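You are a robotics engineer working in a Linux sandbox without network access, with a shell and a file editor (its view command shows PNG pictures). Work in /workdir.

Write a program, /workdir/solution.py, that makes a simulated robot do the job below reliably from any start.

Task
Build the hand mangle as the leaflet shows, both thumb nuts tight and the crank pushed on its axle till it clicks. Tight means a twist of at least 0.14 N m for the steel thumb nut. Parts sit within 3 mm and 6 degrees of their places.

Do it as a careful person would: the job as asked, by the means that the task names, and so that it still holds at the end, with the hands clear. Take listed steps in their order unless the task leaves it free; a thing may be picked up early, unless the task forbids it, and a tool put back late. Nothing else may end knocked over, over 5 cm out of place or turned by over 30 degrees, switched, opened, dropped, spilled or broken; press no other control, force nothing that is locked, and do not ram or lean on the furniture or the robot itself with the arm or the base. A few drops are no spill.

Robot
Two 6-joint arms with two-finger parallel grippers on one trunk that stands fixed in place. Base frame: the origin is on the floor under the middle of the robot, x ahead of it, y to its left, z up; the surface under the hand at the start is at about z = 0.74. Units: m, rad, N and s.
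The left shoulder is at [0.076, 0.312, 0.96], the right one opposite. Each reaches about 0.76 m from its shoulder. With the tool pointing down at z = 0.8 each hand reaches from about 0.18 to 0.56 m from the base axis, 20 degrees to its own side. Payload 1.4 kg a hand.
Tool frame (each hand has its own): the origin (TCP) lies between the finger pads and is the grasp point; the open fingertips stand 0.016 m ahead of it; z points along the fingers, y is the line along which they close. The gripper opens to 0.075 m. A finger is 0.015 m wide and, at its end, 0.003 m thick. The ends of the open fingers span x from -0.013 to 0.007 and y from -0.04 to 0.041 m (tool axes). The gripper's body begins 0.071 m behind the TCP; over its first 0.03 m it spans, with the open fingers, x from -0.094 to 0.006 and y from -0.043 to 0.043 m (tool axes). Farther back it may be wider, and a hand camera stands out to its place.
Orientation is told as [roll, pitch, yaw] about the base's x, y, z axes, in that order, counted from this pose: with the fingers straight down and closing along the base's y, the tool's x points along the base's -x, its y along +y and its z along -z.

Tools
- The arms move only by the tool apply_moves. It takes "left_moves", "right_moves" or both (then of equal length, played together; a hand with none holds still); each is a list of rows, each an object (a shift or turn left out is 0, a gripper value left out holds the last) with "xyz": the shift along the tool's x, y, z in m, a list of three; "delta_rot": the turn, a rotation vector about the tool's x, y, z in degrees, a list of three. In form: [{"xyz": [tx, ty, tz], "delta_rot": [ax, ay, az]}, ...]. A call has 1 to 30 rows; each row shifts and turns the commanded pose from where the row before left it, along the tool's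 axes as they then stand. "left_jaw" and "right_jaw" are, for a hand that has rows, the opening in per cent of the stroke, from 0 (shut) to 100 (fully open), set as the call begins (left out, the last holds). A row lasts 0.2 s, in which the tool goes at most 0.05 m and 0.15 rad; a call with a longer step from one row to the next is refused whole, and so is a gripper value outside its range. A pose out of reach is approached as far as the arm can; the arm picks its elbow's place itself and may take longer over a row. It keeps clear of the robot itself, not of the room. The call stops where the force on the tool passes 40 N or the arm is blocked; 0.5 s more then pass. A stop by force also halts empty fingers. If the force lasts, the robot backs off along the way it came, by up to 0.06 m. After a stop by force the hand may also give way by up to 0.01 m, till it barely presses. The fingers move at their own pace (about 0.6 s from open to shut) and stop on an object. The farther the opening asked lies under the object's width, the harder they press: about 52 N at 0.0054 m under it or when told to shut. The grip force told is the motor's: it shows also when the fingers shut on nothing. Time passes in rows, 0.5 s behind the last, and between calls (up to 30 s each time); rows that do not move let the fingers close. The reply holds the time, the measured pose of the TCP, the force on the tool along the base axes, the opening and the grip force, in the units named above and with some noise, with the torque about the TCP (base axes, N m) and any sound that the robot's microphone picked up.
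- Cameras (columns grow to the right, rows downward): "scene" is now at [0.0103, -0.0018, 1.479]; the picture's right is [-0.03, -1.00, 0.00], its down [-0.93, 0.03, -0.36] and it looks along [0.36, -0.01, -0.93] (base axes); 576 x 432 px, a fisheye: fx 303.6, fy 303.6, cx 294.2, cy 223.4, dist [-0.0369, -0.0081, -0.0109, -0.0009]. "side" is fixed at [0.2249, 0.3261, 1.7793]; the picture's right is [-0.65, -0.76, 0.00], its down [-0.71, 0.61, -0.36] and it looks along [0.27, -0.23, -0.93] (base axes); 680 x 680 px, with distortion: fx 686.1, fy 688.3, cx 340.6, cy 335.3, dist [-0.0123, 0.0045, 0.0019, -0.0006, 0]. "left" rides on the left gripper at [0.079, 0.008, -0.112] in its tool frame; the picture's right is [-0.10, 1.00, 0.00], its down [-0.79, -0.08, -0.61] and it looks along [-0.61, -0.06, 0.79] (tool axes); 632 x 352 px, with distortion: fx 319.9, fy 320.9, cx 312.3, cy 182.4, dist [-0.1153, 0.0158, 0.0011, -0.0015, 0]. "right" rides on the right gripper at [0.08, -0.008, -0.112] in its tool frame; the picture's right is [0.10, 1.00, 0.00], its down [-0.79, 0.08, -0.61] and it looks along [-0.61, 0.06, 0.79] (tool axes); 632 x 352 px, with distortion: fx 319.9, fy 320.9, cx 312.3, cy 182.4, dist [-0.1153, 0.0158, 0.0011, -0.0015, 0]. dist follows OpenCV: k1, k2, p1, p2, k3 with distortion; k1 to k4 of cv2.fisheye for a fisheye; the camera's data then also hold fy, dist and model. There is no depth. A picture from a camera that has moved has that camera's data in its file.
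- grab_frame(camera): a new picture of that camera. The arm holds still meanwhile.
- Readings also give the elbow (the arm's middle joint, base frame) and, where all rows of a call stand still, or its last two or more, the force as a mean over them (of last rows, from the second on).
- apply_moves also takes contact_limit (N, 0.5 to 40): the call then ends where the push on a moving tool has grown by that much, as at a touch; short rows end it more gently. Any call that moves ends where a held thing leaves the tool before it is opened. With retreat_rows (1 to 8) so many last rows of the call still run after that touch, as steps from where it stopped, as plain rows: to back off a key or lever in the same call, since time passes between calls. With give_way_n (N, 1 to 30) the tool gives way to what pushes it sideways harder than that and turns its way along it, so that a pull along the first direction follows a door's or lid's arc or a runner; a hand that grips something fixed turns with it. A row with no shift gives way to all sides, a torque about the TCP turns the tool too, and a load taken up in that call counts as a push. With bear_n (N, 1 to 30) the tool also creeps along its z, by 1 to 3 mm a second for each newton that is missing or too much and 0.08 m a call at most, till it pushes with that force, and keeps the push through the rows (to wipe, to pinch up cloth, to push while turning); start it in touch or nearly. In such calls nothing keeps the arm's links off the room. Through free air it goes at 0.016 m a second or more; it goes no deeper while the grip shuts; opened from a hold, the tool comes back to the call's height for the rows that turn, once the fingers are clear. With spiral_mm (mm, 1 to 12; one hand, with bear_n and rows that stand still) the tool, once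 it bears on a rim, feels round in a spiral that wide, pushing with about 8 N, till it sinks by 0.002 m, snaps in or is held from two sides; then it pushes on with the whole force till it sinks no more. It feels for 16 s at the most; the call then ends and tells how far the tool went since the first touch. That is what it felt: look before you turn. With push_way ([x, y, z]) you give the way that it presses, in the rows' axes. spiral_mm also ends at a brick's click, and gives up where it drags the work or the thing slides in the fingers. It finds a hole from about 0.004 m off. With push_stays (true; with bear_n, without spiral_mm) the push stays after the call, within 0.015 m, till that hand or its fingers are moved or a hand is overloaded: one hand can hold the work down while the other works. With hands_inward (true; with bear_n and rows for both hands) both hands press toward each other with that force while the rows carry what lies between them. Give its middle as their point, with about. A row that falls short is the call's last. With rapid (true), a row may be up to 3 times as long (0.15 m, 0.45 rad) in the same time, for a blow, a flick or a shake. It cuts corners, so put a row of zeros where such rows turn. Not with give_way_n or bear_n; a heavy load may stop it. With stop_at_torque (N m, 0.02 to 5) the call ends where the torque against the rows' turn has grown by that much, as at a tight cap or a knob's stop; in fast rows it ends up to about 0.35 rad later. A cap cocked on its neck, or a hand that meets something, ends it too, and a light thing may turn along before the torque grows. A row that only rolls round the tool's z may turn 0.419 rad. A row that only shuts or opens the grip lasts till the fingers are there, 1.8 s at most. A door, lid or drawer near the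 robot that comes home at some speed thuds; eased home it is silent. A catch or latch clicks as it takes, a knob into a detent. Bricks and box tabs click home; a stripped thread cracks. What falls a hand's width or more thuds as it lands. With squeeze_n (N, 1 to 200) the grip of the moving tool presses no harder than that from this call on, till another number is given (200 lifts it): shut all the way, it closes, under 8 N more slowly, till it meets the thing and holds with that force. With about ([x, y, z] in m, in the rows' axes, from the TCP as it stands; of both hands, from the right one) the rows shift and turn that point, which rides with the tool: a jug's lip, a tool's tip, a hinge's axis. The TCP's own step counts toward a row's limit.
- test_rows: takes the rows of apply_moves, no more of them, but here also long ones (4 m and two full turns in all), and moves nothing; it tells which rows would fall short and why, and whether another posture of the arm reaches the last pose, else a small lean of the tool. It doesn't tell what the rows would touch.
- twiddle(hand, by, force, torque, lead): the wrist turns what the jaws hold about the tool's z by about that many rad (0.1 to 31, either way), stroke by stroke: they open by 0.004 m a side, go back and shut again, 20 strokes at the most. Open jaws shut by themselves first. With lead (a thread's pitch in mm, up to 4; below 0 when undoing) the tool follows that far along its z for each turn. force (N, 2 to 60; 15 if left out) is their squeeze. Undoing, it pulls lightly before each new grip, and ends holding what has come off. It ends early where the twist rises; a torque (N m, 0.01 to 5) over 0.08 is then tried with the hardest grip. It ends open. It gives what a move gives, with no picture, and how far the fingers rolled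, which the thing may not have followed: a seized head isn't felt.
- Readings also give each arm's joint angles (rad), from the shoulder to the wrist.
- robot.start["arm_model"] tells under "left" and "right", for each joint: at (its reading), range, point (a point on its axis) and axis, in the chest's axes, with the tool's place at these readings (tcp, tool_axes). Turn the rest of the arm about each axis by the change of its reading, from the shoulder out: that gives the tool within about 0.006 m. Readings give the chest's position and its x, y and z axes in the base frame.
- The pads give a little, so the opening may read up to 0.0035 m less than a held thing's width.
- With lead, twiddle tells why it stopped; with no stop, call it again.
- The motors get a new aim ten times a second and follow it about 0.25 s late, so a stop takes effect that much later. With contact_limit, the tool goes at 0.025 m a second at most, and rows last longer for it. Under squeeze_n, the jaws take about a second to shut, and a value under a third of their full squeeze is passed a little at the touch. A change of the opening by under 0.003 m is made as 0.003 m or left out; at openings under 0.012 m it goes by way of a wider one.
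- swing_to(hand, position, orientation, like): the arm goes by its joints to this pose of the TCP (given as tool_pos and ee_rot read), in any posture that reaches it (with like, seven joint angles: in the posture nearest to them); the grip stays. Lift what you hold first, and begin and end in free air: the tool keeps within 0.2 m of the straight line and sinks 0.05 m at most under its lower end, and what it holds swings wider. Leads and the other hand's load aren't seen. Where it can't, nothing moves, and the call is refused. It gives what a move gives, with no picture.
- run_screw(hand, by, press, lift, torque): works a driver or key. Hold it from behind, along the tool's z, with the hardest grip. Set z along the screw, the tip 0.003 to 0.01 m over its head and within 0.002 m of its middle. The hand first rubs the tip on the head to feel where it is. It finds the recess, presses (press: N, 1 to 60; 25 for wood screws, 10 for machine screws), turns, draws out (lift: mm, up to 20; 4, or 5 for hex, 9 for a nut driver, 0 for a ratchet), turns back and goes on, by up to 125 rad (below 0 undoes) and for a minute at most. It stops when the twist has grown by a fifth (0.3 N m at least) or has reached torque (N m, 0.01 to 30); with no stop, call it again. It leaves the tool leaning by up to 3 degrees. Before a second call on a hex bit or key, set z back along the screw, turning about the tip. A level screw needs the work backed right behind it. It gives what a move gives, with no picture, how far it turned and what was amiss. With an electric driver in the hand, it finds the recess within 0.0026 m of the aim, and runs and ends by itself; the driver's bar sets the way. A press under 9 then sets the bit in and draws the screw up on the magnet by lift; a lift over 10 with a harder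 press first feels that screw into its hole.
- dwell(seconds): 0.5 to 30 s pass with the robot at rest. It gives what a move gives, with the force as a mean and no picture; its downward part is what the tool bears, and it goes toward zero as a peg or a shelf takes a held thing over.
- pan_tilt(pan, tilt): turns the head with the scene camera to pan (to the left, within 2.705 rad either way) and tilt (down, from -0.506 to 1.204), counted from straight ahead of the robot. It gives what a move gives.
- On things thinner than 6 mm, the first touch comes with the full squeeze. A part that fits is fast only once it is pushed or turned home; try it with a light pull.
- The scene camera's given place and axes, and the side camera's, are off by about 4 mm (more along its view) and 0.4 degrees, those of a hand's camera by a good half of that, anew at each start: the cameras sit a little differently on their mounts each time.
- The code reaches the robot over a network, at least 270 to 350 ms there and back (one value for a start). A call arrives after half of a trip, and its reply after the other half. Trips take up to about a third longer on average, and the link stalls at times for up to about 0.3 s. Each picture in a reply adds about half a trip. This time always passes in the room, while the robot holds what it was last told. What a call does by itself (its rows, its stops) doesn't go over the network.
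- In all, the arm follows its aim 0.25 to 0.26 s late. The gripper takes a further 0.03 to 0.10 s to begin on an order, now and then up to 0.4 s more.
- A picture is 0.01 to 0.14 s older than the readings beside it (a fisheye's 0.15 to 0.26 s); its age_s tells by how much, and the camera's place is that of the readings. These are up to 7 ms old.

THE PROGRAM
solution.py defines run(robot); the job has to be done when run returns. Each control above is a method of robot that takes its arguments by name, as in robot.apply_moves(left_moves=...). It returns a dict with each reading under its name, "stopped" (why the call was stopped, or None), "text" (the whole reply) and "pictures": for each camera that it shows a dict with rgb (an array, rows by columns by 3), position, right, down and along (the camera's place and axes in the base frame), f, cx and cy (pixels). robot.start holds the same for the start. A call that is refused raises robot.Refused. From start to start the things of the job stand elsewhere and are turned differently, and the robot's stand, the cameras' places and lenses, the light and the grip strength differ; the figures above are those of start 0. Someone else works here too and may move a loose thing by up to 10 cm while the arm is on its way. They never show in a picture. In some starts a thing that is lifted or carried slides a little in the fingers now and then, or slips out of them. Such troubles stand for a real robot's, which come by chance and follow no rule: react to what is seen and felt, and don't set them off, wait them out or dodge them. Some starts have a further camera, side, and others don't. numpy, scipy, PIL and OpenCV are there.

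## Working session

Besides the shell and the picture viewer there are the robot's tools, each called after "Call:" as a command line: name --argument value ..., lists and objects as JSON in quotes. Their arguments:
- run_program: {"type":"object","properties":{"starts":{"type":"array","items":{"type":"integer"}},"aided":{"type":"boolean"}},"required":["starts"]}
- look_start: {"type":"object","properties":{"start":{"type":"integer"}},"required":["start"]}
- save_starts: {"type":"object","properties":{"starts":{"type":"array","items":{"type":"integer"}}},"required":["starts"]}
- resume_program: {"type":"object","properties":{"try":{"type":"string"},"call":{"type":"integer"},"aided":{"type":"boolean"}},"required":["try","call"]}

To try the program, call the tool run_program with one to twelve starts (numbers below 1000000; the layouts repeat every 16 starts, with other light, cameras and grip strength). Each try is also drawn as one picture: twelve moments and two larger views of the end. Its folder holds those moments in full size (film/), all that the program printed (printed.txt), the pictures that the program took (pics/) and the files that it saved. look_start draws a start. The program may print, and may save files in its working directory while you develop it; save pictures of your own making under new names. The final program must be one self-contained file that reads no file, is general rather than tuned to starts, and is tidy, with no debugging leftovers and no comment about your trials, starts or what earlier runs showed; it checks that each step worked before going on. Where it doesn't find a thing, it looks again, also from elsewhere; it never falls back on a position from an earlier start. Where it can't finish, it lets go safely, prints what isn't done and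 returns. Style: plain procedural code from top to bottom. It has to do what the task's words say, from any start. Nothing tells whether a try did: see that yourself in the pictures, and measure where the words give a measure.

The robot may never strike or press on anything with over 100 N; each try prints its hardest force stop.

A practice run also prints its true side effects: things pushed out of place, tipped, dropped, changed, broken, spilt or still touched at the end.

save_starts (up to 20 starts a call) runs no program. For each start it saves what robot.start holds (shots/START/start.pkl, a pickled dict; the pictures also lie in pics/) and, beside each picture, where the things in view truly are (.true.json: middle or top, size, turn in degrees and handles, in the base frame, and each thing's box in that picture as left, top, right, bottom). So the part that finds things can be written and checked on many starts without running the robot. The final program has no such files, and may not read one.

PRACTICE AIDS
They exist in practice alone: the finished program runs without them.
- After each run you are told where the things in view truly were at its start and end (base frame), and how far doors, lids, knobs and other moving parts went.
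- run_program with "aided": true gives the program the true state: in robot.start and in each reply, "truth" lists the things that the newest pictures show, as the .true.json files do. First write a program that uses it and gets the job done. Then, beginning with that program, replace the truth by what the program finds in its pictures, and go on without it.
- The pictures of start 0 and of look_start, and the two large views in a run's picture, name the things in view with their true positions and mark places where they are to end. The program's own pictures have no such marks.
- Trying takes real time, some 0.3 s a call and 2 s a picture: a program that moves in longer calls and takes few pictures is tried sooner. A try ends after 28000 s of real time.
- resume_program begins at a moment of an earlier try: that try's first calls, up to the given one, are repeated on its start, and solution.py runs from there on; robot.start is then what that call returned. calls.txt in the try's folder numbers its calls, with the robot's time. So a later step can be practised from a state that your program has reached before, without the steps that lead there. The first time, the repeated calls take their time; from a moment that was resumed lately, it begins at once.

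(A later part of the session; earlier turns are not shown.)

View /workdir/v/a.png

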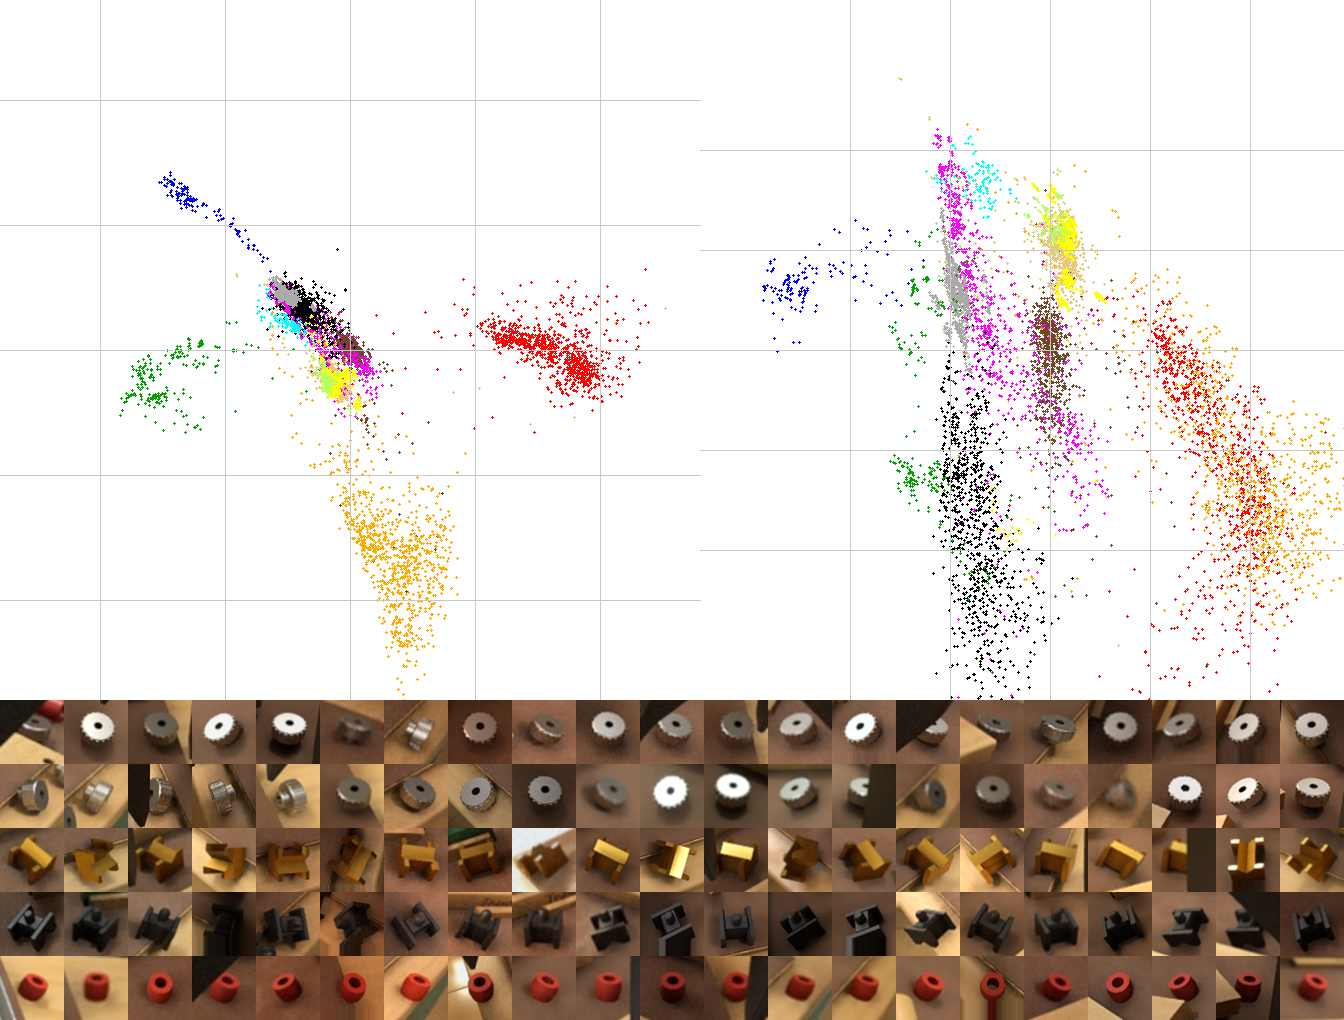

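```bash
cd /workdir && ls -la . src dev && cat mk
```

```text
.:
total 100
drwxr-xr-x 10 agent agent  4096 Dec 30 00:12 .
drwxr-xr-x 22 root  root   4096 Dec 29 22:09 ..
drwxr-xr-x  2 agent agent  4096 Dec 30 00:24 __pycache__
drwxr-xr-x  2 agent agent  4096 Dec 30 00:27 dev
-rwxr-xr-x  1 agent agent   239 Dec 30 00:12 mk
drwxr-xr-x  2 agent agent  4096 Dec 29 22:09 pics
drwxr-xr-x 21 agent agent  4096 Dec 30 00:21 runs
drwxr-xr-x 18 agent agent  4096 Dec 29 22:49 shots
-rw-r--r--  1 agent agent 46543 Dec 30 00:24 solution.py
drwxr-xr-x  2 agent agent  4096 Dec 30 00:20 src
drwxr-xr-x  3 agent agent  4096 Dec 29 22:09 start0
drwxr-xr-x  2 agent agent  4096 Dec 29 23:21 v

dev:
total 632
drwxr-xr-x  2 agent agent   4096 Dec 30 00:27 .
drwxr-xr-x 10 agent agent   4096 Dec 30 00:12 ..
-rw-r--r--  1 agent agent   2109 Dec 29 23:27 arm1.py
-rw-r--r--  1 agent agent    322 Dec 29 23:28 arm2.py
-rw-r--r--  1 agent agent    810 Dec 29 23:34 arm3.py
-rw-r--r--  1 agent agent    700 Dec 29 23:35 arm4.py
-rw-r--r--  1 agent agent  16295 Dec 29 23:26 ba.pkl
-rw-r--r--  1 agent agent   1098 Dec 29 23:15 ba0.py
-rw-r--r--  1 agent agent   4305 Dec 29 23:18 ba1.py
-rw-r--r--  1 agent agent  13193 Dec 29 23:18 ba_init.pkl
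-rw-r--r--  1 agent agent 398400 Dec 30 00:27 col.pkl
-rw-r--r--  1 agent agent   1243 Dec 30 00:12 draw.py
-rw-r--r--  1 agent agent   1684 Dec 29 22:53 e1.py
-rw-r--r--  1 agent agent   1063 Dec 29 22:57 e2.py
-rw-r--r--  1 agent agent   2892 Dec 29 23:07 e3.py
-rw-r--r--  1 agent agent   1473 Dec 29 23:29 e4.py
-rw-r--r--  1 agent agent   2617 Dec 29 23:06 exp_lib.py
-rw-r--r--  1 agent agent   1174 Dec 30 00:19 fake.py
-rw-r--r--  1 agent agent    274 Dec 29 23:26 fixed.py
-rw-r--r--  1 agent agent    882 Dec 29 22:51 geo.py
-rw-r--r--  1 agent agent   1547 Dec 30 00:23 harness.py
-rw-r--r--  1 agent agent   1694 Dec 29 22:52 kin.py
-rw-r--r--  1 agent agent   1973 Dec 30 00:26 logs.py
-rw-r--r--  1 agent agent    791 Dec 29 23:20 ov.py
-rw-r--r--  1 agent agent   1745 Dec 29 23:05 parts.py
-rw-r--r--  1 agent agent   6282 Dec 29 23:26 pparts.py
-rw-r--r--  1 agent agent    716 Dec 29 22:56 show.py
-rw-r--r--  1 agent agent  46543 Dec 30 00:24 sol.py
-rw-r--r--  1 agent agent    576 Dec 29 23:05 t1.py
-rw-r--r--  1 agent agent   1540 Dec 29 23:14 t2.py
-rw-r--r--  1 agent agent   1079 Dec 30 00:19 t_a.py
-rw-r--r--  1 agent agent    718 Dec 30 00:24 t_b.py
-rw-r--r--  1 agent agent   3057 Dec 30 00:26 t_c.py
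-rw-r--r--  1 agent agent   1800 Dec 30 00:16 t_ekf.py
-rw-r--r--  1 agent agent   1529 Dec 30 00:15 t_eye.py
-rw-r--r--  1 agent agent    638 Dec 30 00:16 t_told.py
-rw-r--r--  1 agent agent    749 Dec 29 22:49 tools_truth.py
-rw-r--r--  1 agent agent    886 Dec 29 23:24 tri.py
-rw-r--r--  1 agent agent   9777 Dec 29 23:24 v_core.py
-rw-r--r--  1 agent agent   1142 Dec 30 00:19 x_survey.py

src:
total 68
drwxr-xr-x  2 agent agent  4096 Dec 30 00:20 .
drwxr-xr-x 10 agent agent  4096 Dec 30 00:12 ..
-rw-r--r--  1 agent agent  4832 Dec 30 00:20 a_geometry.py
-rw-r--r--  1 agent agent  8315 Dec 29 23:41 b_shapes.py
-rw-r--r--  1 agent agent  4865 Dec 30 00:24 c_belief.py
-rw-r--r--  1 agent agent 15860 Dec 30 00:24 d_seeing.py
-rw-r--r--  1 agent agent 11697 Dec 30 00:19 e_moving.py
-rw-r--r--  1 agent agent   974 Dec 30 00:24 g_start.py
#!/bin/bash
# ./mk [dev files...]: solution.py = src/*.py (+ dev files); dev/sol.py = src only, for offline tests
cd /workdir
cat src/*.py > dev/sol.py
cat src/*.py "$@" > solution.py
python3 -m py_compile solution.py && wc -l solution.py
```

```bash
cd /workdir && cat src/a_geometry.py src/b_shapes.py
```

```text
"""Builds the hand mangle.

Everything is reckoned in the frame of the work board: the origin lies on the board under the middle of the
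mangle's base, x points away from the robot, y along the rollers, z up. Shapes are given in mm, poses in m.
"""
import itertools
import os

os.environ.setdefault("OMP_NUM_THREADS", "1")
os.environ.setdefault("OPENBLAS_NUM_THREADS", "1")

import cv2
import numpy as np
from scipy.spatial import ConvexHull
from scipy.spatial.transform import Rotation

cv2.setNumThreads(1)
MM = 1e-3
DEG = np.pi / 180
EX, EY, EZ = np.eye(3)


# ---------------------------------------------------------------- poses (single or stacked)

def unit(v):
    return v / np.maximum(np.linalg.norm(v, axis=-1, keepdims=True), 1e-12)


def pose(R=np.eye(3), p=(0, 0, 0)):
    T = np.zeros(np.broadcast_shapes(np.shape(R)[:-2], np.shape(p)[:-1]) + (4, 4))
    T[..., :3, :3], T[..., :3, 3], T[..., 3, 3] = R, p, 1
    return T


def shift(p):
    return pose(p=p)


def at(x=0, y=0, z=0):
    return shift(np.array([x, y, z]) * MM)


def spin(v):
    v = np.array(v, float)
    return pose(Rotation.from_rotvec(v.reshape(-1, 3)).as_matrix().reshape(v.shape[:-1] + (3, 3)))


def turn(axis, angle):
    return spin(np.multiply.outer(angle, axis))


def twist(x):
    return pose(spin(x[..., 3:])[..., :3, :3], x[..., :3])


def untwist(T):
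    v = Rotation.from_matrix(T[..., :3, :3].reshape(-1, 3, 3)).as_rotvec()
    return np.concatenate([T[..., :3, 3], v.reshape(T.shape[:-2] + (3,))], -1)


def inv(T):
    R = np.swapaxes(T[..., :3, :3], -1, -2)
    return pose(R, -(R @ T[..., :3, 3:])[..., 0])


def move(T, P):
    P = np.asarray(P)
    if P.ndim == 1:
        return T[..., :3, :3] @ P + T[..., :3, 3]
    return P @ np.swapaxes(T[..., :3, :3], -1, -2) + T[..., None, :3, 3]


def adjoint(T):
    R, p = T[:3, :3], T[:3, 3]
    return np.block([[R, np.cross(p, R.T).T], [np.zeros((3, 3)), R]])


def bend(a, b):
    """The shortest turn that takes direction a into direction b."""
    axis = np.cross(a, b)
    return turn(unit(axis), np.arctan2(np.linalg.norm(axis), np.dot(a, b)))


def about(point, R):
    return shift(point) @ R @ shift(-np.asarray(point))


def grid(*axes):
    return np.stack(np.meshgrid(*axes, indexing='ij'), -1).reshape(-1, len(axes))


def products(*sets):
    out = np.eye(4)[None]
    for s in sets:
        out = (out[:, None] @ np.reshape(s, (1, -1, 4, 4))).reshape(-1, 4, 4)
    return out


def turns(axis, n):
    return turn(axis, np.arange(n) * 2 * np.pi / n)


# ---------------------------------------------------------------- the arms' kinematics

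SIDE = {'left': 1, 'right': -1}
OTHER = {'left': 'right', 'right': 'left'}
DOWN = turn(EY, np.pi)
Q_LOW = np.array([-2.583, -1.535, 0.035, -1.535, 0.035, -2.059])
Q_HIGH = np.array([3.019, 2.059, 3.054, 1.535, 3.106, 2.059])
FLANGE = at(166.3, 0, -44) @ turn(EY, np.pi / 2)


def chain(hand, q):
    """The frames of elbow, wrist and tool at the joint angles q, in the robot's base frame."""
    s = SIDE[hand]
    upper = at(60, 300 * s, 960) @ turn(EZ, -s * q[..., 0]) @ at(20) @ turn(EY, q[..., 1])
    elbow = upper @ at(z=264) @ turn(EY, q[..., 2] - np.pi / 2)
    wrist = elbow @ at(245, 0, 60) @ turn(EY, q[..., 3])
    return elbow, wrist, wrist @ at(74) @ turn(EZ, s * (q[..., 4] - np.pi / 2)) @ turn(EX, -s * q[..., 5]) @ FLANGE


def forward(hand, q):
    return chain(hand, q)[2]


def inverse(hand, T):
    """Joint angles for the tool poses T, and the room left to the nearest limit (rad; negative: out of reach)."""
    s = SIDE[hand]
    F = T @ inv(FLANGE)
    W = F[..., :3, 3] - [0.06, 0.3 * s, 0.96]
    swing = np.arctan2(W[..., 1], W[..., 0])
    R = turn(EZ, -swing) @ F
    pitch, yaw = np.arctan2(-R[..., 2, 0], R[..., 0, 0]), np.arcsin(R[..., 1, 0].clip(-1, 1))
    roll = np.arctan2(-R[..., 1, 2], R[..., 1, 1])
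    r, h = np.hypot(W[..., 0], W[..., 1]) - 0.02 - 0.074 * np.cos(pitch), W[..., 2] + 0.074 * np.sin(pitch)
    a, b = 0.264, np.hypot(0.245, 0.06)
    c = (r * r + h * h - a * a - b * b) / (2 * a * b)
    knee = np.arccos(c.clip(-1, 1))
    q1 = np.arctan2(r, h) - np.arctan2(b * np.sin(knee), a + b * np.cos(knee))
    q2 = knee + np.arctan2(0.06, 0.245)
    q = np.stack([-s * swing, q1, q2, pitch - q1 - q2 + np.pi / 2, np.pi / 2 + s * yaw, -s * roll], -1)
    return q, np.minimum(np.minimum(q - Q_LOW, Q_HIGH - q).min(-1), (0.97 - c) * 1.5)


def jacobian(hand, q, point=(0, 0, 0)):
    """How a point of the tool shifts and how the tool turns (base axes) with each joint."""
    T = forward(hand, np.asarray(q)[..., None, :] + np.eye(7, 6) * 1e-6) @ shift(point)
    D = T[..., :6, :, :] - T[..., 6:, :, :]
    S = D[..., :3, :3] @ np.swapaxes(T[..., 6:, :3, :3], -1, -2)
    return np.swapaxes(np.concatenate([D[..., :3, 3], S[..., [2, 0, 1], [1, 2, 0]]], -1), -1, -2) / 1e-6


# ---------------------------------------------------------------- shapes, made of convex pieces

def hull(points, colour, blunt=0):
    """A convex piece. The edges of a blunt one are rounded and count for less in a picture."""
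    V = np.array(points, float) * MM
    H = ConvexHull(V)
    planes, face = np.unique(H.equations.round(7) + 0., axis=0, return_inverse=True)
    edges = [(*V[np.delete(corners, k)], planes[face[i], :3], planes[face[j], :3])
             for i, corners in enumerate(H.simplices) for k, j in enumerate(H.neighbors[i])
             if i < j and planes[face[i], :3] @ planes[face[j], :3] < 0.9999]
    V = V[H.vertices]
    mid = (V.min(0) + V.max(0)) / 2
    return dict(V=V, planes=planes, edges=edges, colour=colour, blunt=blunt, faces=H.points[H.simplices],
                mid=mid, radius=np.linalg.norm(V - mid, axis=1).max())


def box(x, y, z, colour, blunt=0):
    return hull(grid(x, y, z), colour, blunt)


def circle(r, h, centre=(0, 0), axis=2, n=28):
    a = np.arange(n) * 2 * np.pi / n
    return np.roll(np.c_[centre[0] + r * np.cos(a), centre[1] + r * np.sin(a), np.full(n, h)], axis + 1, axis=1)


def rod(profile, colour, centre=(0, 0), axis=2):
    return hull(np.vstack([circle(r, h, centre, axis) for r, h in profile]), colour)


def outside(pieces, P):
    """How far the points P lie outside the pieces, at least."""
    return np.min([(P @ c['planes'][:, :3].T + c['planes'][:, 3]).max(-1) for c in pieces], axis=0)


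def shape(pieces, holes=(), step=3):
    """Pieces with points along their edges. A row of 'edges' holds place, direction, the two faces' normals,
    weight, sort (0 a corner, 1 a crease, 2 the rim of a hole, 3 a line on a round surface) and spacing."""
    rows = []
    for c in pieces:
        for a, b, m, n in c['edges']:
            length = np.linalg.norm(b - a)
            count = max(1, round(min(length / MM / step, 6 + length / MM / step / 2)))
            rows += [np.r_[a + (t + .5) / count * (b - a), (b - a) / length, m, n, 1 / (1 + c['blunt']),
                           3 * (m @ n > .93), length / count] for t in range(count)]
    E = np.array(rows)
    out, side = unit(E[:, 6:9] + E[:, 9:12]), unit(E[:, 6:9] - E[:, 9:12])
    over, left, right = (outside(pieces, E[:, :3] + 2e-4 * d) < 0 for d in (out, side, -side))
    crease = over & (left != right) & (E[:, 13] == 0)
    E[crease, 13] = 1
    E = E[crease | ~(over | left | right)]
    for r, h, centre, axis, sign in holes:
        C = circle(r, h, centre, axis, 16) * MM
        normal, outward = np.eye(3)[axis] * sign, unit(C - C.mean(0))
        E = np.vstack([E, np.c_[C, np.cross(normal, outward), [normal] * 16, -outward, [[1, 2, r * MM * .4]] * 16]])
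    V = np.vstack([c['V'] for c in pieces])
    mid = (V.min(0) + V.max(0)) / 2
    return dict(pieces=pieces, edges=E, V=V, mid=mid, radius=np.linalg.norm(V - mid, axis=1).max())


def skin(pieces, step):
    """Points all over the pieces' surfaces, about step mm apart."""
    P = [c['V'] for c in pieces]
    for corners in np.concatenate([c['faces'] for c in pieces]):
        n = int(np.linalg.norm(corners - np.roll(corners, 1, 0), axis=1).max() / MM / step * 2) + 1
        w = grid(np.arange(n + 1), np.arange(n + 1))
        w = w[w.sum(1) <= n] / n
        P.append(np.c_[w, 1 - w.sum(1)] @ corners)
    P = np.vstack(P)
    P = P[outside(pieces, P) > -1e-5]
    P = P[np.argsort(-np.linalg.norm(P - P.mean(0), axis=1))]
    return P[np.unique(np.floor(P / MM / step + .5), axis=0, return_index=True)[1]]


BOTH = (1, -1)
BOARD_X, BOARD_Y, TABLE_Z = (-249, 99), (-384.5, 361.3), -11
FRAME_JIGS, ROLLER_JIGS, APRON_JIG, BAR_JIG = (-20, 55), (341, 277), -255, (-190, -10)
STUD_X, STUD_Y, STUD_TOP, BASE_TOP, FRAME_TOP, SOCKET_X = 17.5, 97, 158, 22, 116, -55


def board_shape():
    P = [box(BOARD_X, BOARD_Y, (TABLE_Z, 0), 'brown')]
    for s in BOTH:
        P += [box((x + 9 * s, x + 15.8 * s), (171, 219), (0, 12), 'wood') for x in FRAME_JIGS]
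        P += [box((-65 + 52 * e, -65 + 68 * e), (y + 16.4 * s, y + 21.3 * s), (0, 8), 'wood')
              for y in ROLLER_JIGS for e in BOTH]
        P += [box((-15 + 61 * s, -15 + 68.6 * s), (-30, 30), (0, 7), 'wood'),
              box((-45, 15), (131.2 * s, 138.7 * s), (0, 7), 'wood'),
              box((-35, 35), (APRON_JIG + 6.6 * s, APRON_JIG + 13.4 * s), (0, 12.2), 'wood')]
    return shape(P, step=4)


def base_shape():
    P = [box((-75, 44), (-129, 129), (0, BASE_TOP), 'wood', 9)]
    for s in BOTH:
        P += [hull([(x, STUD_Y * s + e * y, BASE_TOP + z) for x in (-27, 27)
                    for y, z in ((8.6, 0), (14, 0), (14, 6), (10.4, 6), (8.6, 3))], 'green', 1) for e in BOTH]
        P += [box((28.8 * s, 31.5 * s), (-50, 50), (BASE_TOP, 27), 'wood', 1),
              box((SOCKET_X + 6.7 * s, SOCKET_X + 12.9 * s), (-58, 58), (BASE_TOP, 36), 'wood'),
              box((SOCKET_X - 6.7, SOCKET_X + 6.7), (50.7 * s, 58 * s), (BASE_TOP, 36), 'wood'),
              rod([(3, BASE_TOP), (3, STUD_TOP - 1), (2, STUD_TOP)], 'steel', (STUD_X * s, STUD_Y * s))]
    return shape(P)


def frame_shape():
    P = [box((7.2 * s, 28 * s), (-7.8, 7.8), (0, 94), 'green') for s in BOTH]
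    return shape(P + [box((-7.2, 7.2), (-7.8, 7.8), (0, 22), 'green')], [(3.7, 94, (STUD_X, 0), 2, 1)], 2)


def bearing_shape(colour, upper):
    """An H of two flanges and a web with a V groove; the upper one is upside down and has a pin."""
    P = []
    cheek = ((13, 0), (9.8, 0), (8.5, 3), (8.5, 15.7), (9.8, 18.7), (13, 18.7))
    for s in BOTH:
        parts = [[(s * x, y, z) for y in (-13, 13) for x, z in ((0, 0), (5.3, 0), (6.6, 3), (6.6, 18.7), (0, 12.1))]]
        parts += [[(s * x, e * y, z) for y, z in cheek for x in (13, 6.6 if z else 5.3)] for e in BOTH]
        P += [hull([(x, y, 18.7 - z if upper else z) for x, y, z in part], colour) for part in parts]
    if upper:
        P.append(rod([(4, 18.7), (4, 25.7), (2.5, 27.7)], colour))
    return shape(P, step=1.5)


def roller_shape(colour, long_end):
    return shape([rod([(17, -83), (17, 83)], colour, axis=1)] +
                 [rod([(6, 83 * s), (6, (end - 1.5) * s), (4.5, end * s)], 'steel', axis=1)
                  for s, end in ((1, 115), (-1, long_end))], step=2.5)


def pan_shape():
    P = [box((-26.2, 26.2), (-79.2, 79.2), (0, 1.5), 'steel')]
    for s in BOTH:
        P += [box((26.2 * s, 27.8 * s), (-80.8, 80.8), (0, 18), 'steel'),
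              box((-26.2, 26.2), (79.2 * s, 80.8 * s), (0, 18), 'steel')]
    return shape(P)


def finger_shape(s):
    knuckle = [(x, s * y, -11) for x in (-26, 6.5) for y in (0, 7.5)]
    tip = [(x, s * y, 16) for x in (-6.5, 6.5) for y in (0, 2.8)]
    root = [(x, s * y, z) for x in (-72, 6.5) for y in (4.4, 25) for z in (-53, -62)]
    return shape([hull(tip + knuckle, 'black'), hull(knuckle + root, 'black', 3)])


def hand_pieces(s):
    return [box((-94, 8), (-48, 48), (-101, -64), 'black'), rod([(34, -101), (34, -140)], 'black', (-44, 0)),
            box((-86, -2), (-42, 42), (-205, -140), 'black'), box((-15, 72), (8 * s - 7, 8 * s + 7), (-134, -110), 'black'),
            box((70, 95), (8 * s - 12, 8 * s + 12), (-133, -107), 'black')]


SHAPES = dict(
    board=board_shape(), base=base_shape(), frame=frame_shape(), pan=pan_shape(),
    lower_bearing=bearing_shape('brass', False), upper_bearing=bearing_shape('black', True),
    lower_roller=roller_shape('cream', 115), upper_roller=roller_shape('blue', 138),
    buffer=shape([rod([(8.9, 0), (10.1, 6), (10.1, 10), (8.9, 16)], 'red')],
                 [(4.6, 16, (0, 0), 2, 1), (4.6, 0, (0, 0), 2, -1)], 1.5),
    bar=shape([box((-27, 27), (-112, 112), (0, 14), 'wood')],
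              [(3.8, 14, (STUD_X * s, STUD_Y * s), 2, 1) for s in BOTH]),
    nut=shape([rod([(6, 0), (6, 6)], 'steel'), rod([(12, 6), (12, 17)], 'steel')],
              [(3.3, 17, (0, 0), 2, 1), (3.3, 0, (0, 0), 2, -1)], 1.5),
    apron=shape([box((-6, 6), (-50, 50), (0, 47.5), 'wood'), box((-19.7, 19.7), (-74.7, 74.7), (47.5, 55.7), 'wood', 1)]),
    crank=shape([rod([(12, 0), (12, -21)], 'red', axis=1), box((-11.6, 11.6), (-18.4, -11.7), (-71.4, -9.6), 'red', 1),
                 rod([(12, -18.4), (12, -58), (10, -60)], 'wood', (-60, 0), 1)], [(7.6, 0, (0, 0), 1, 1)], 2))
FINGERS = {s: finger_shape(s) for s in BOTH}
PALM = shape(hand_pieces(1)[:1], step=50)
```

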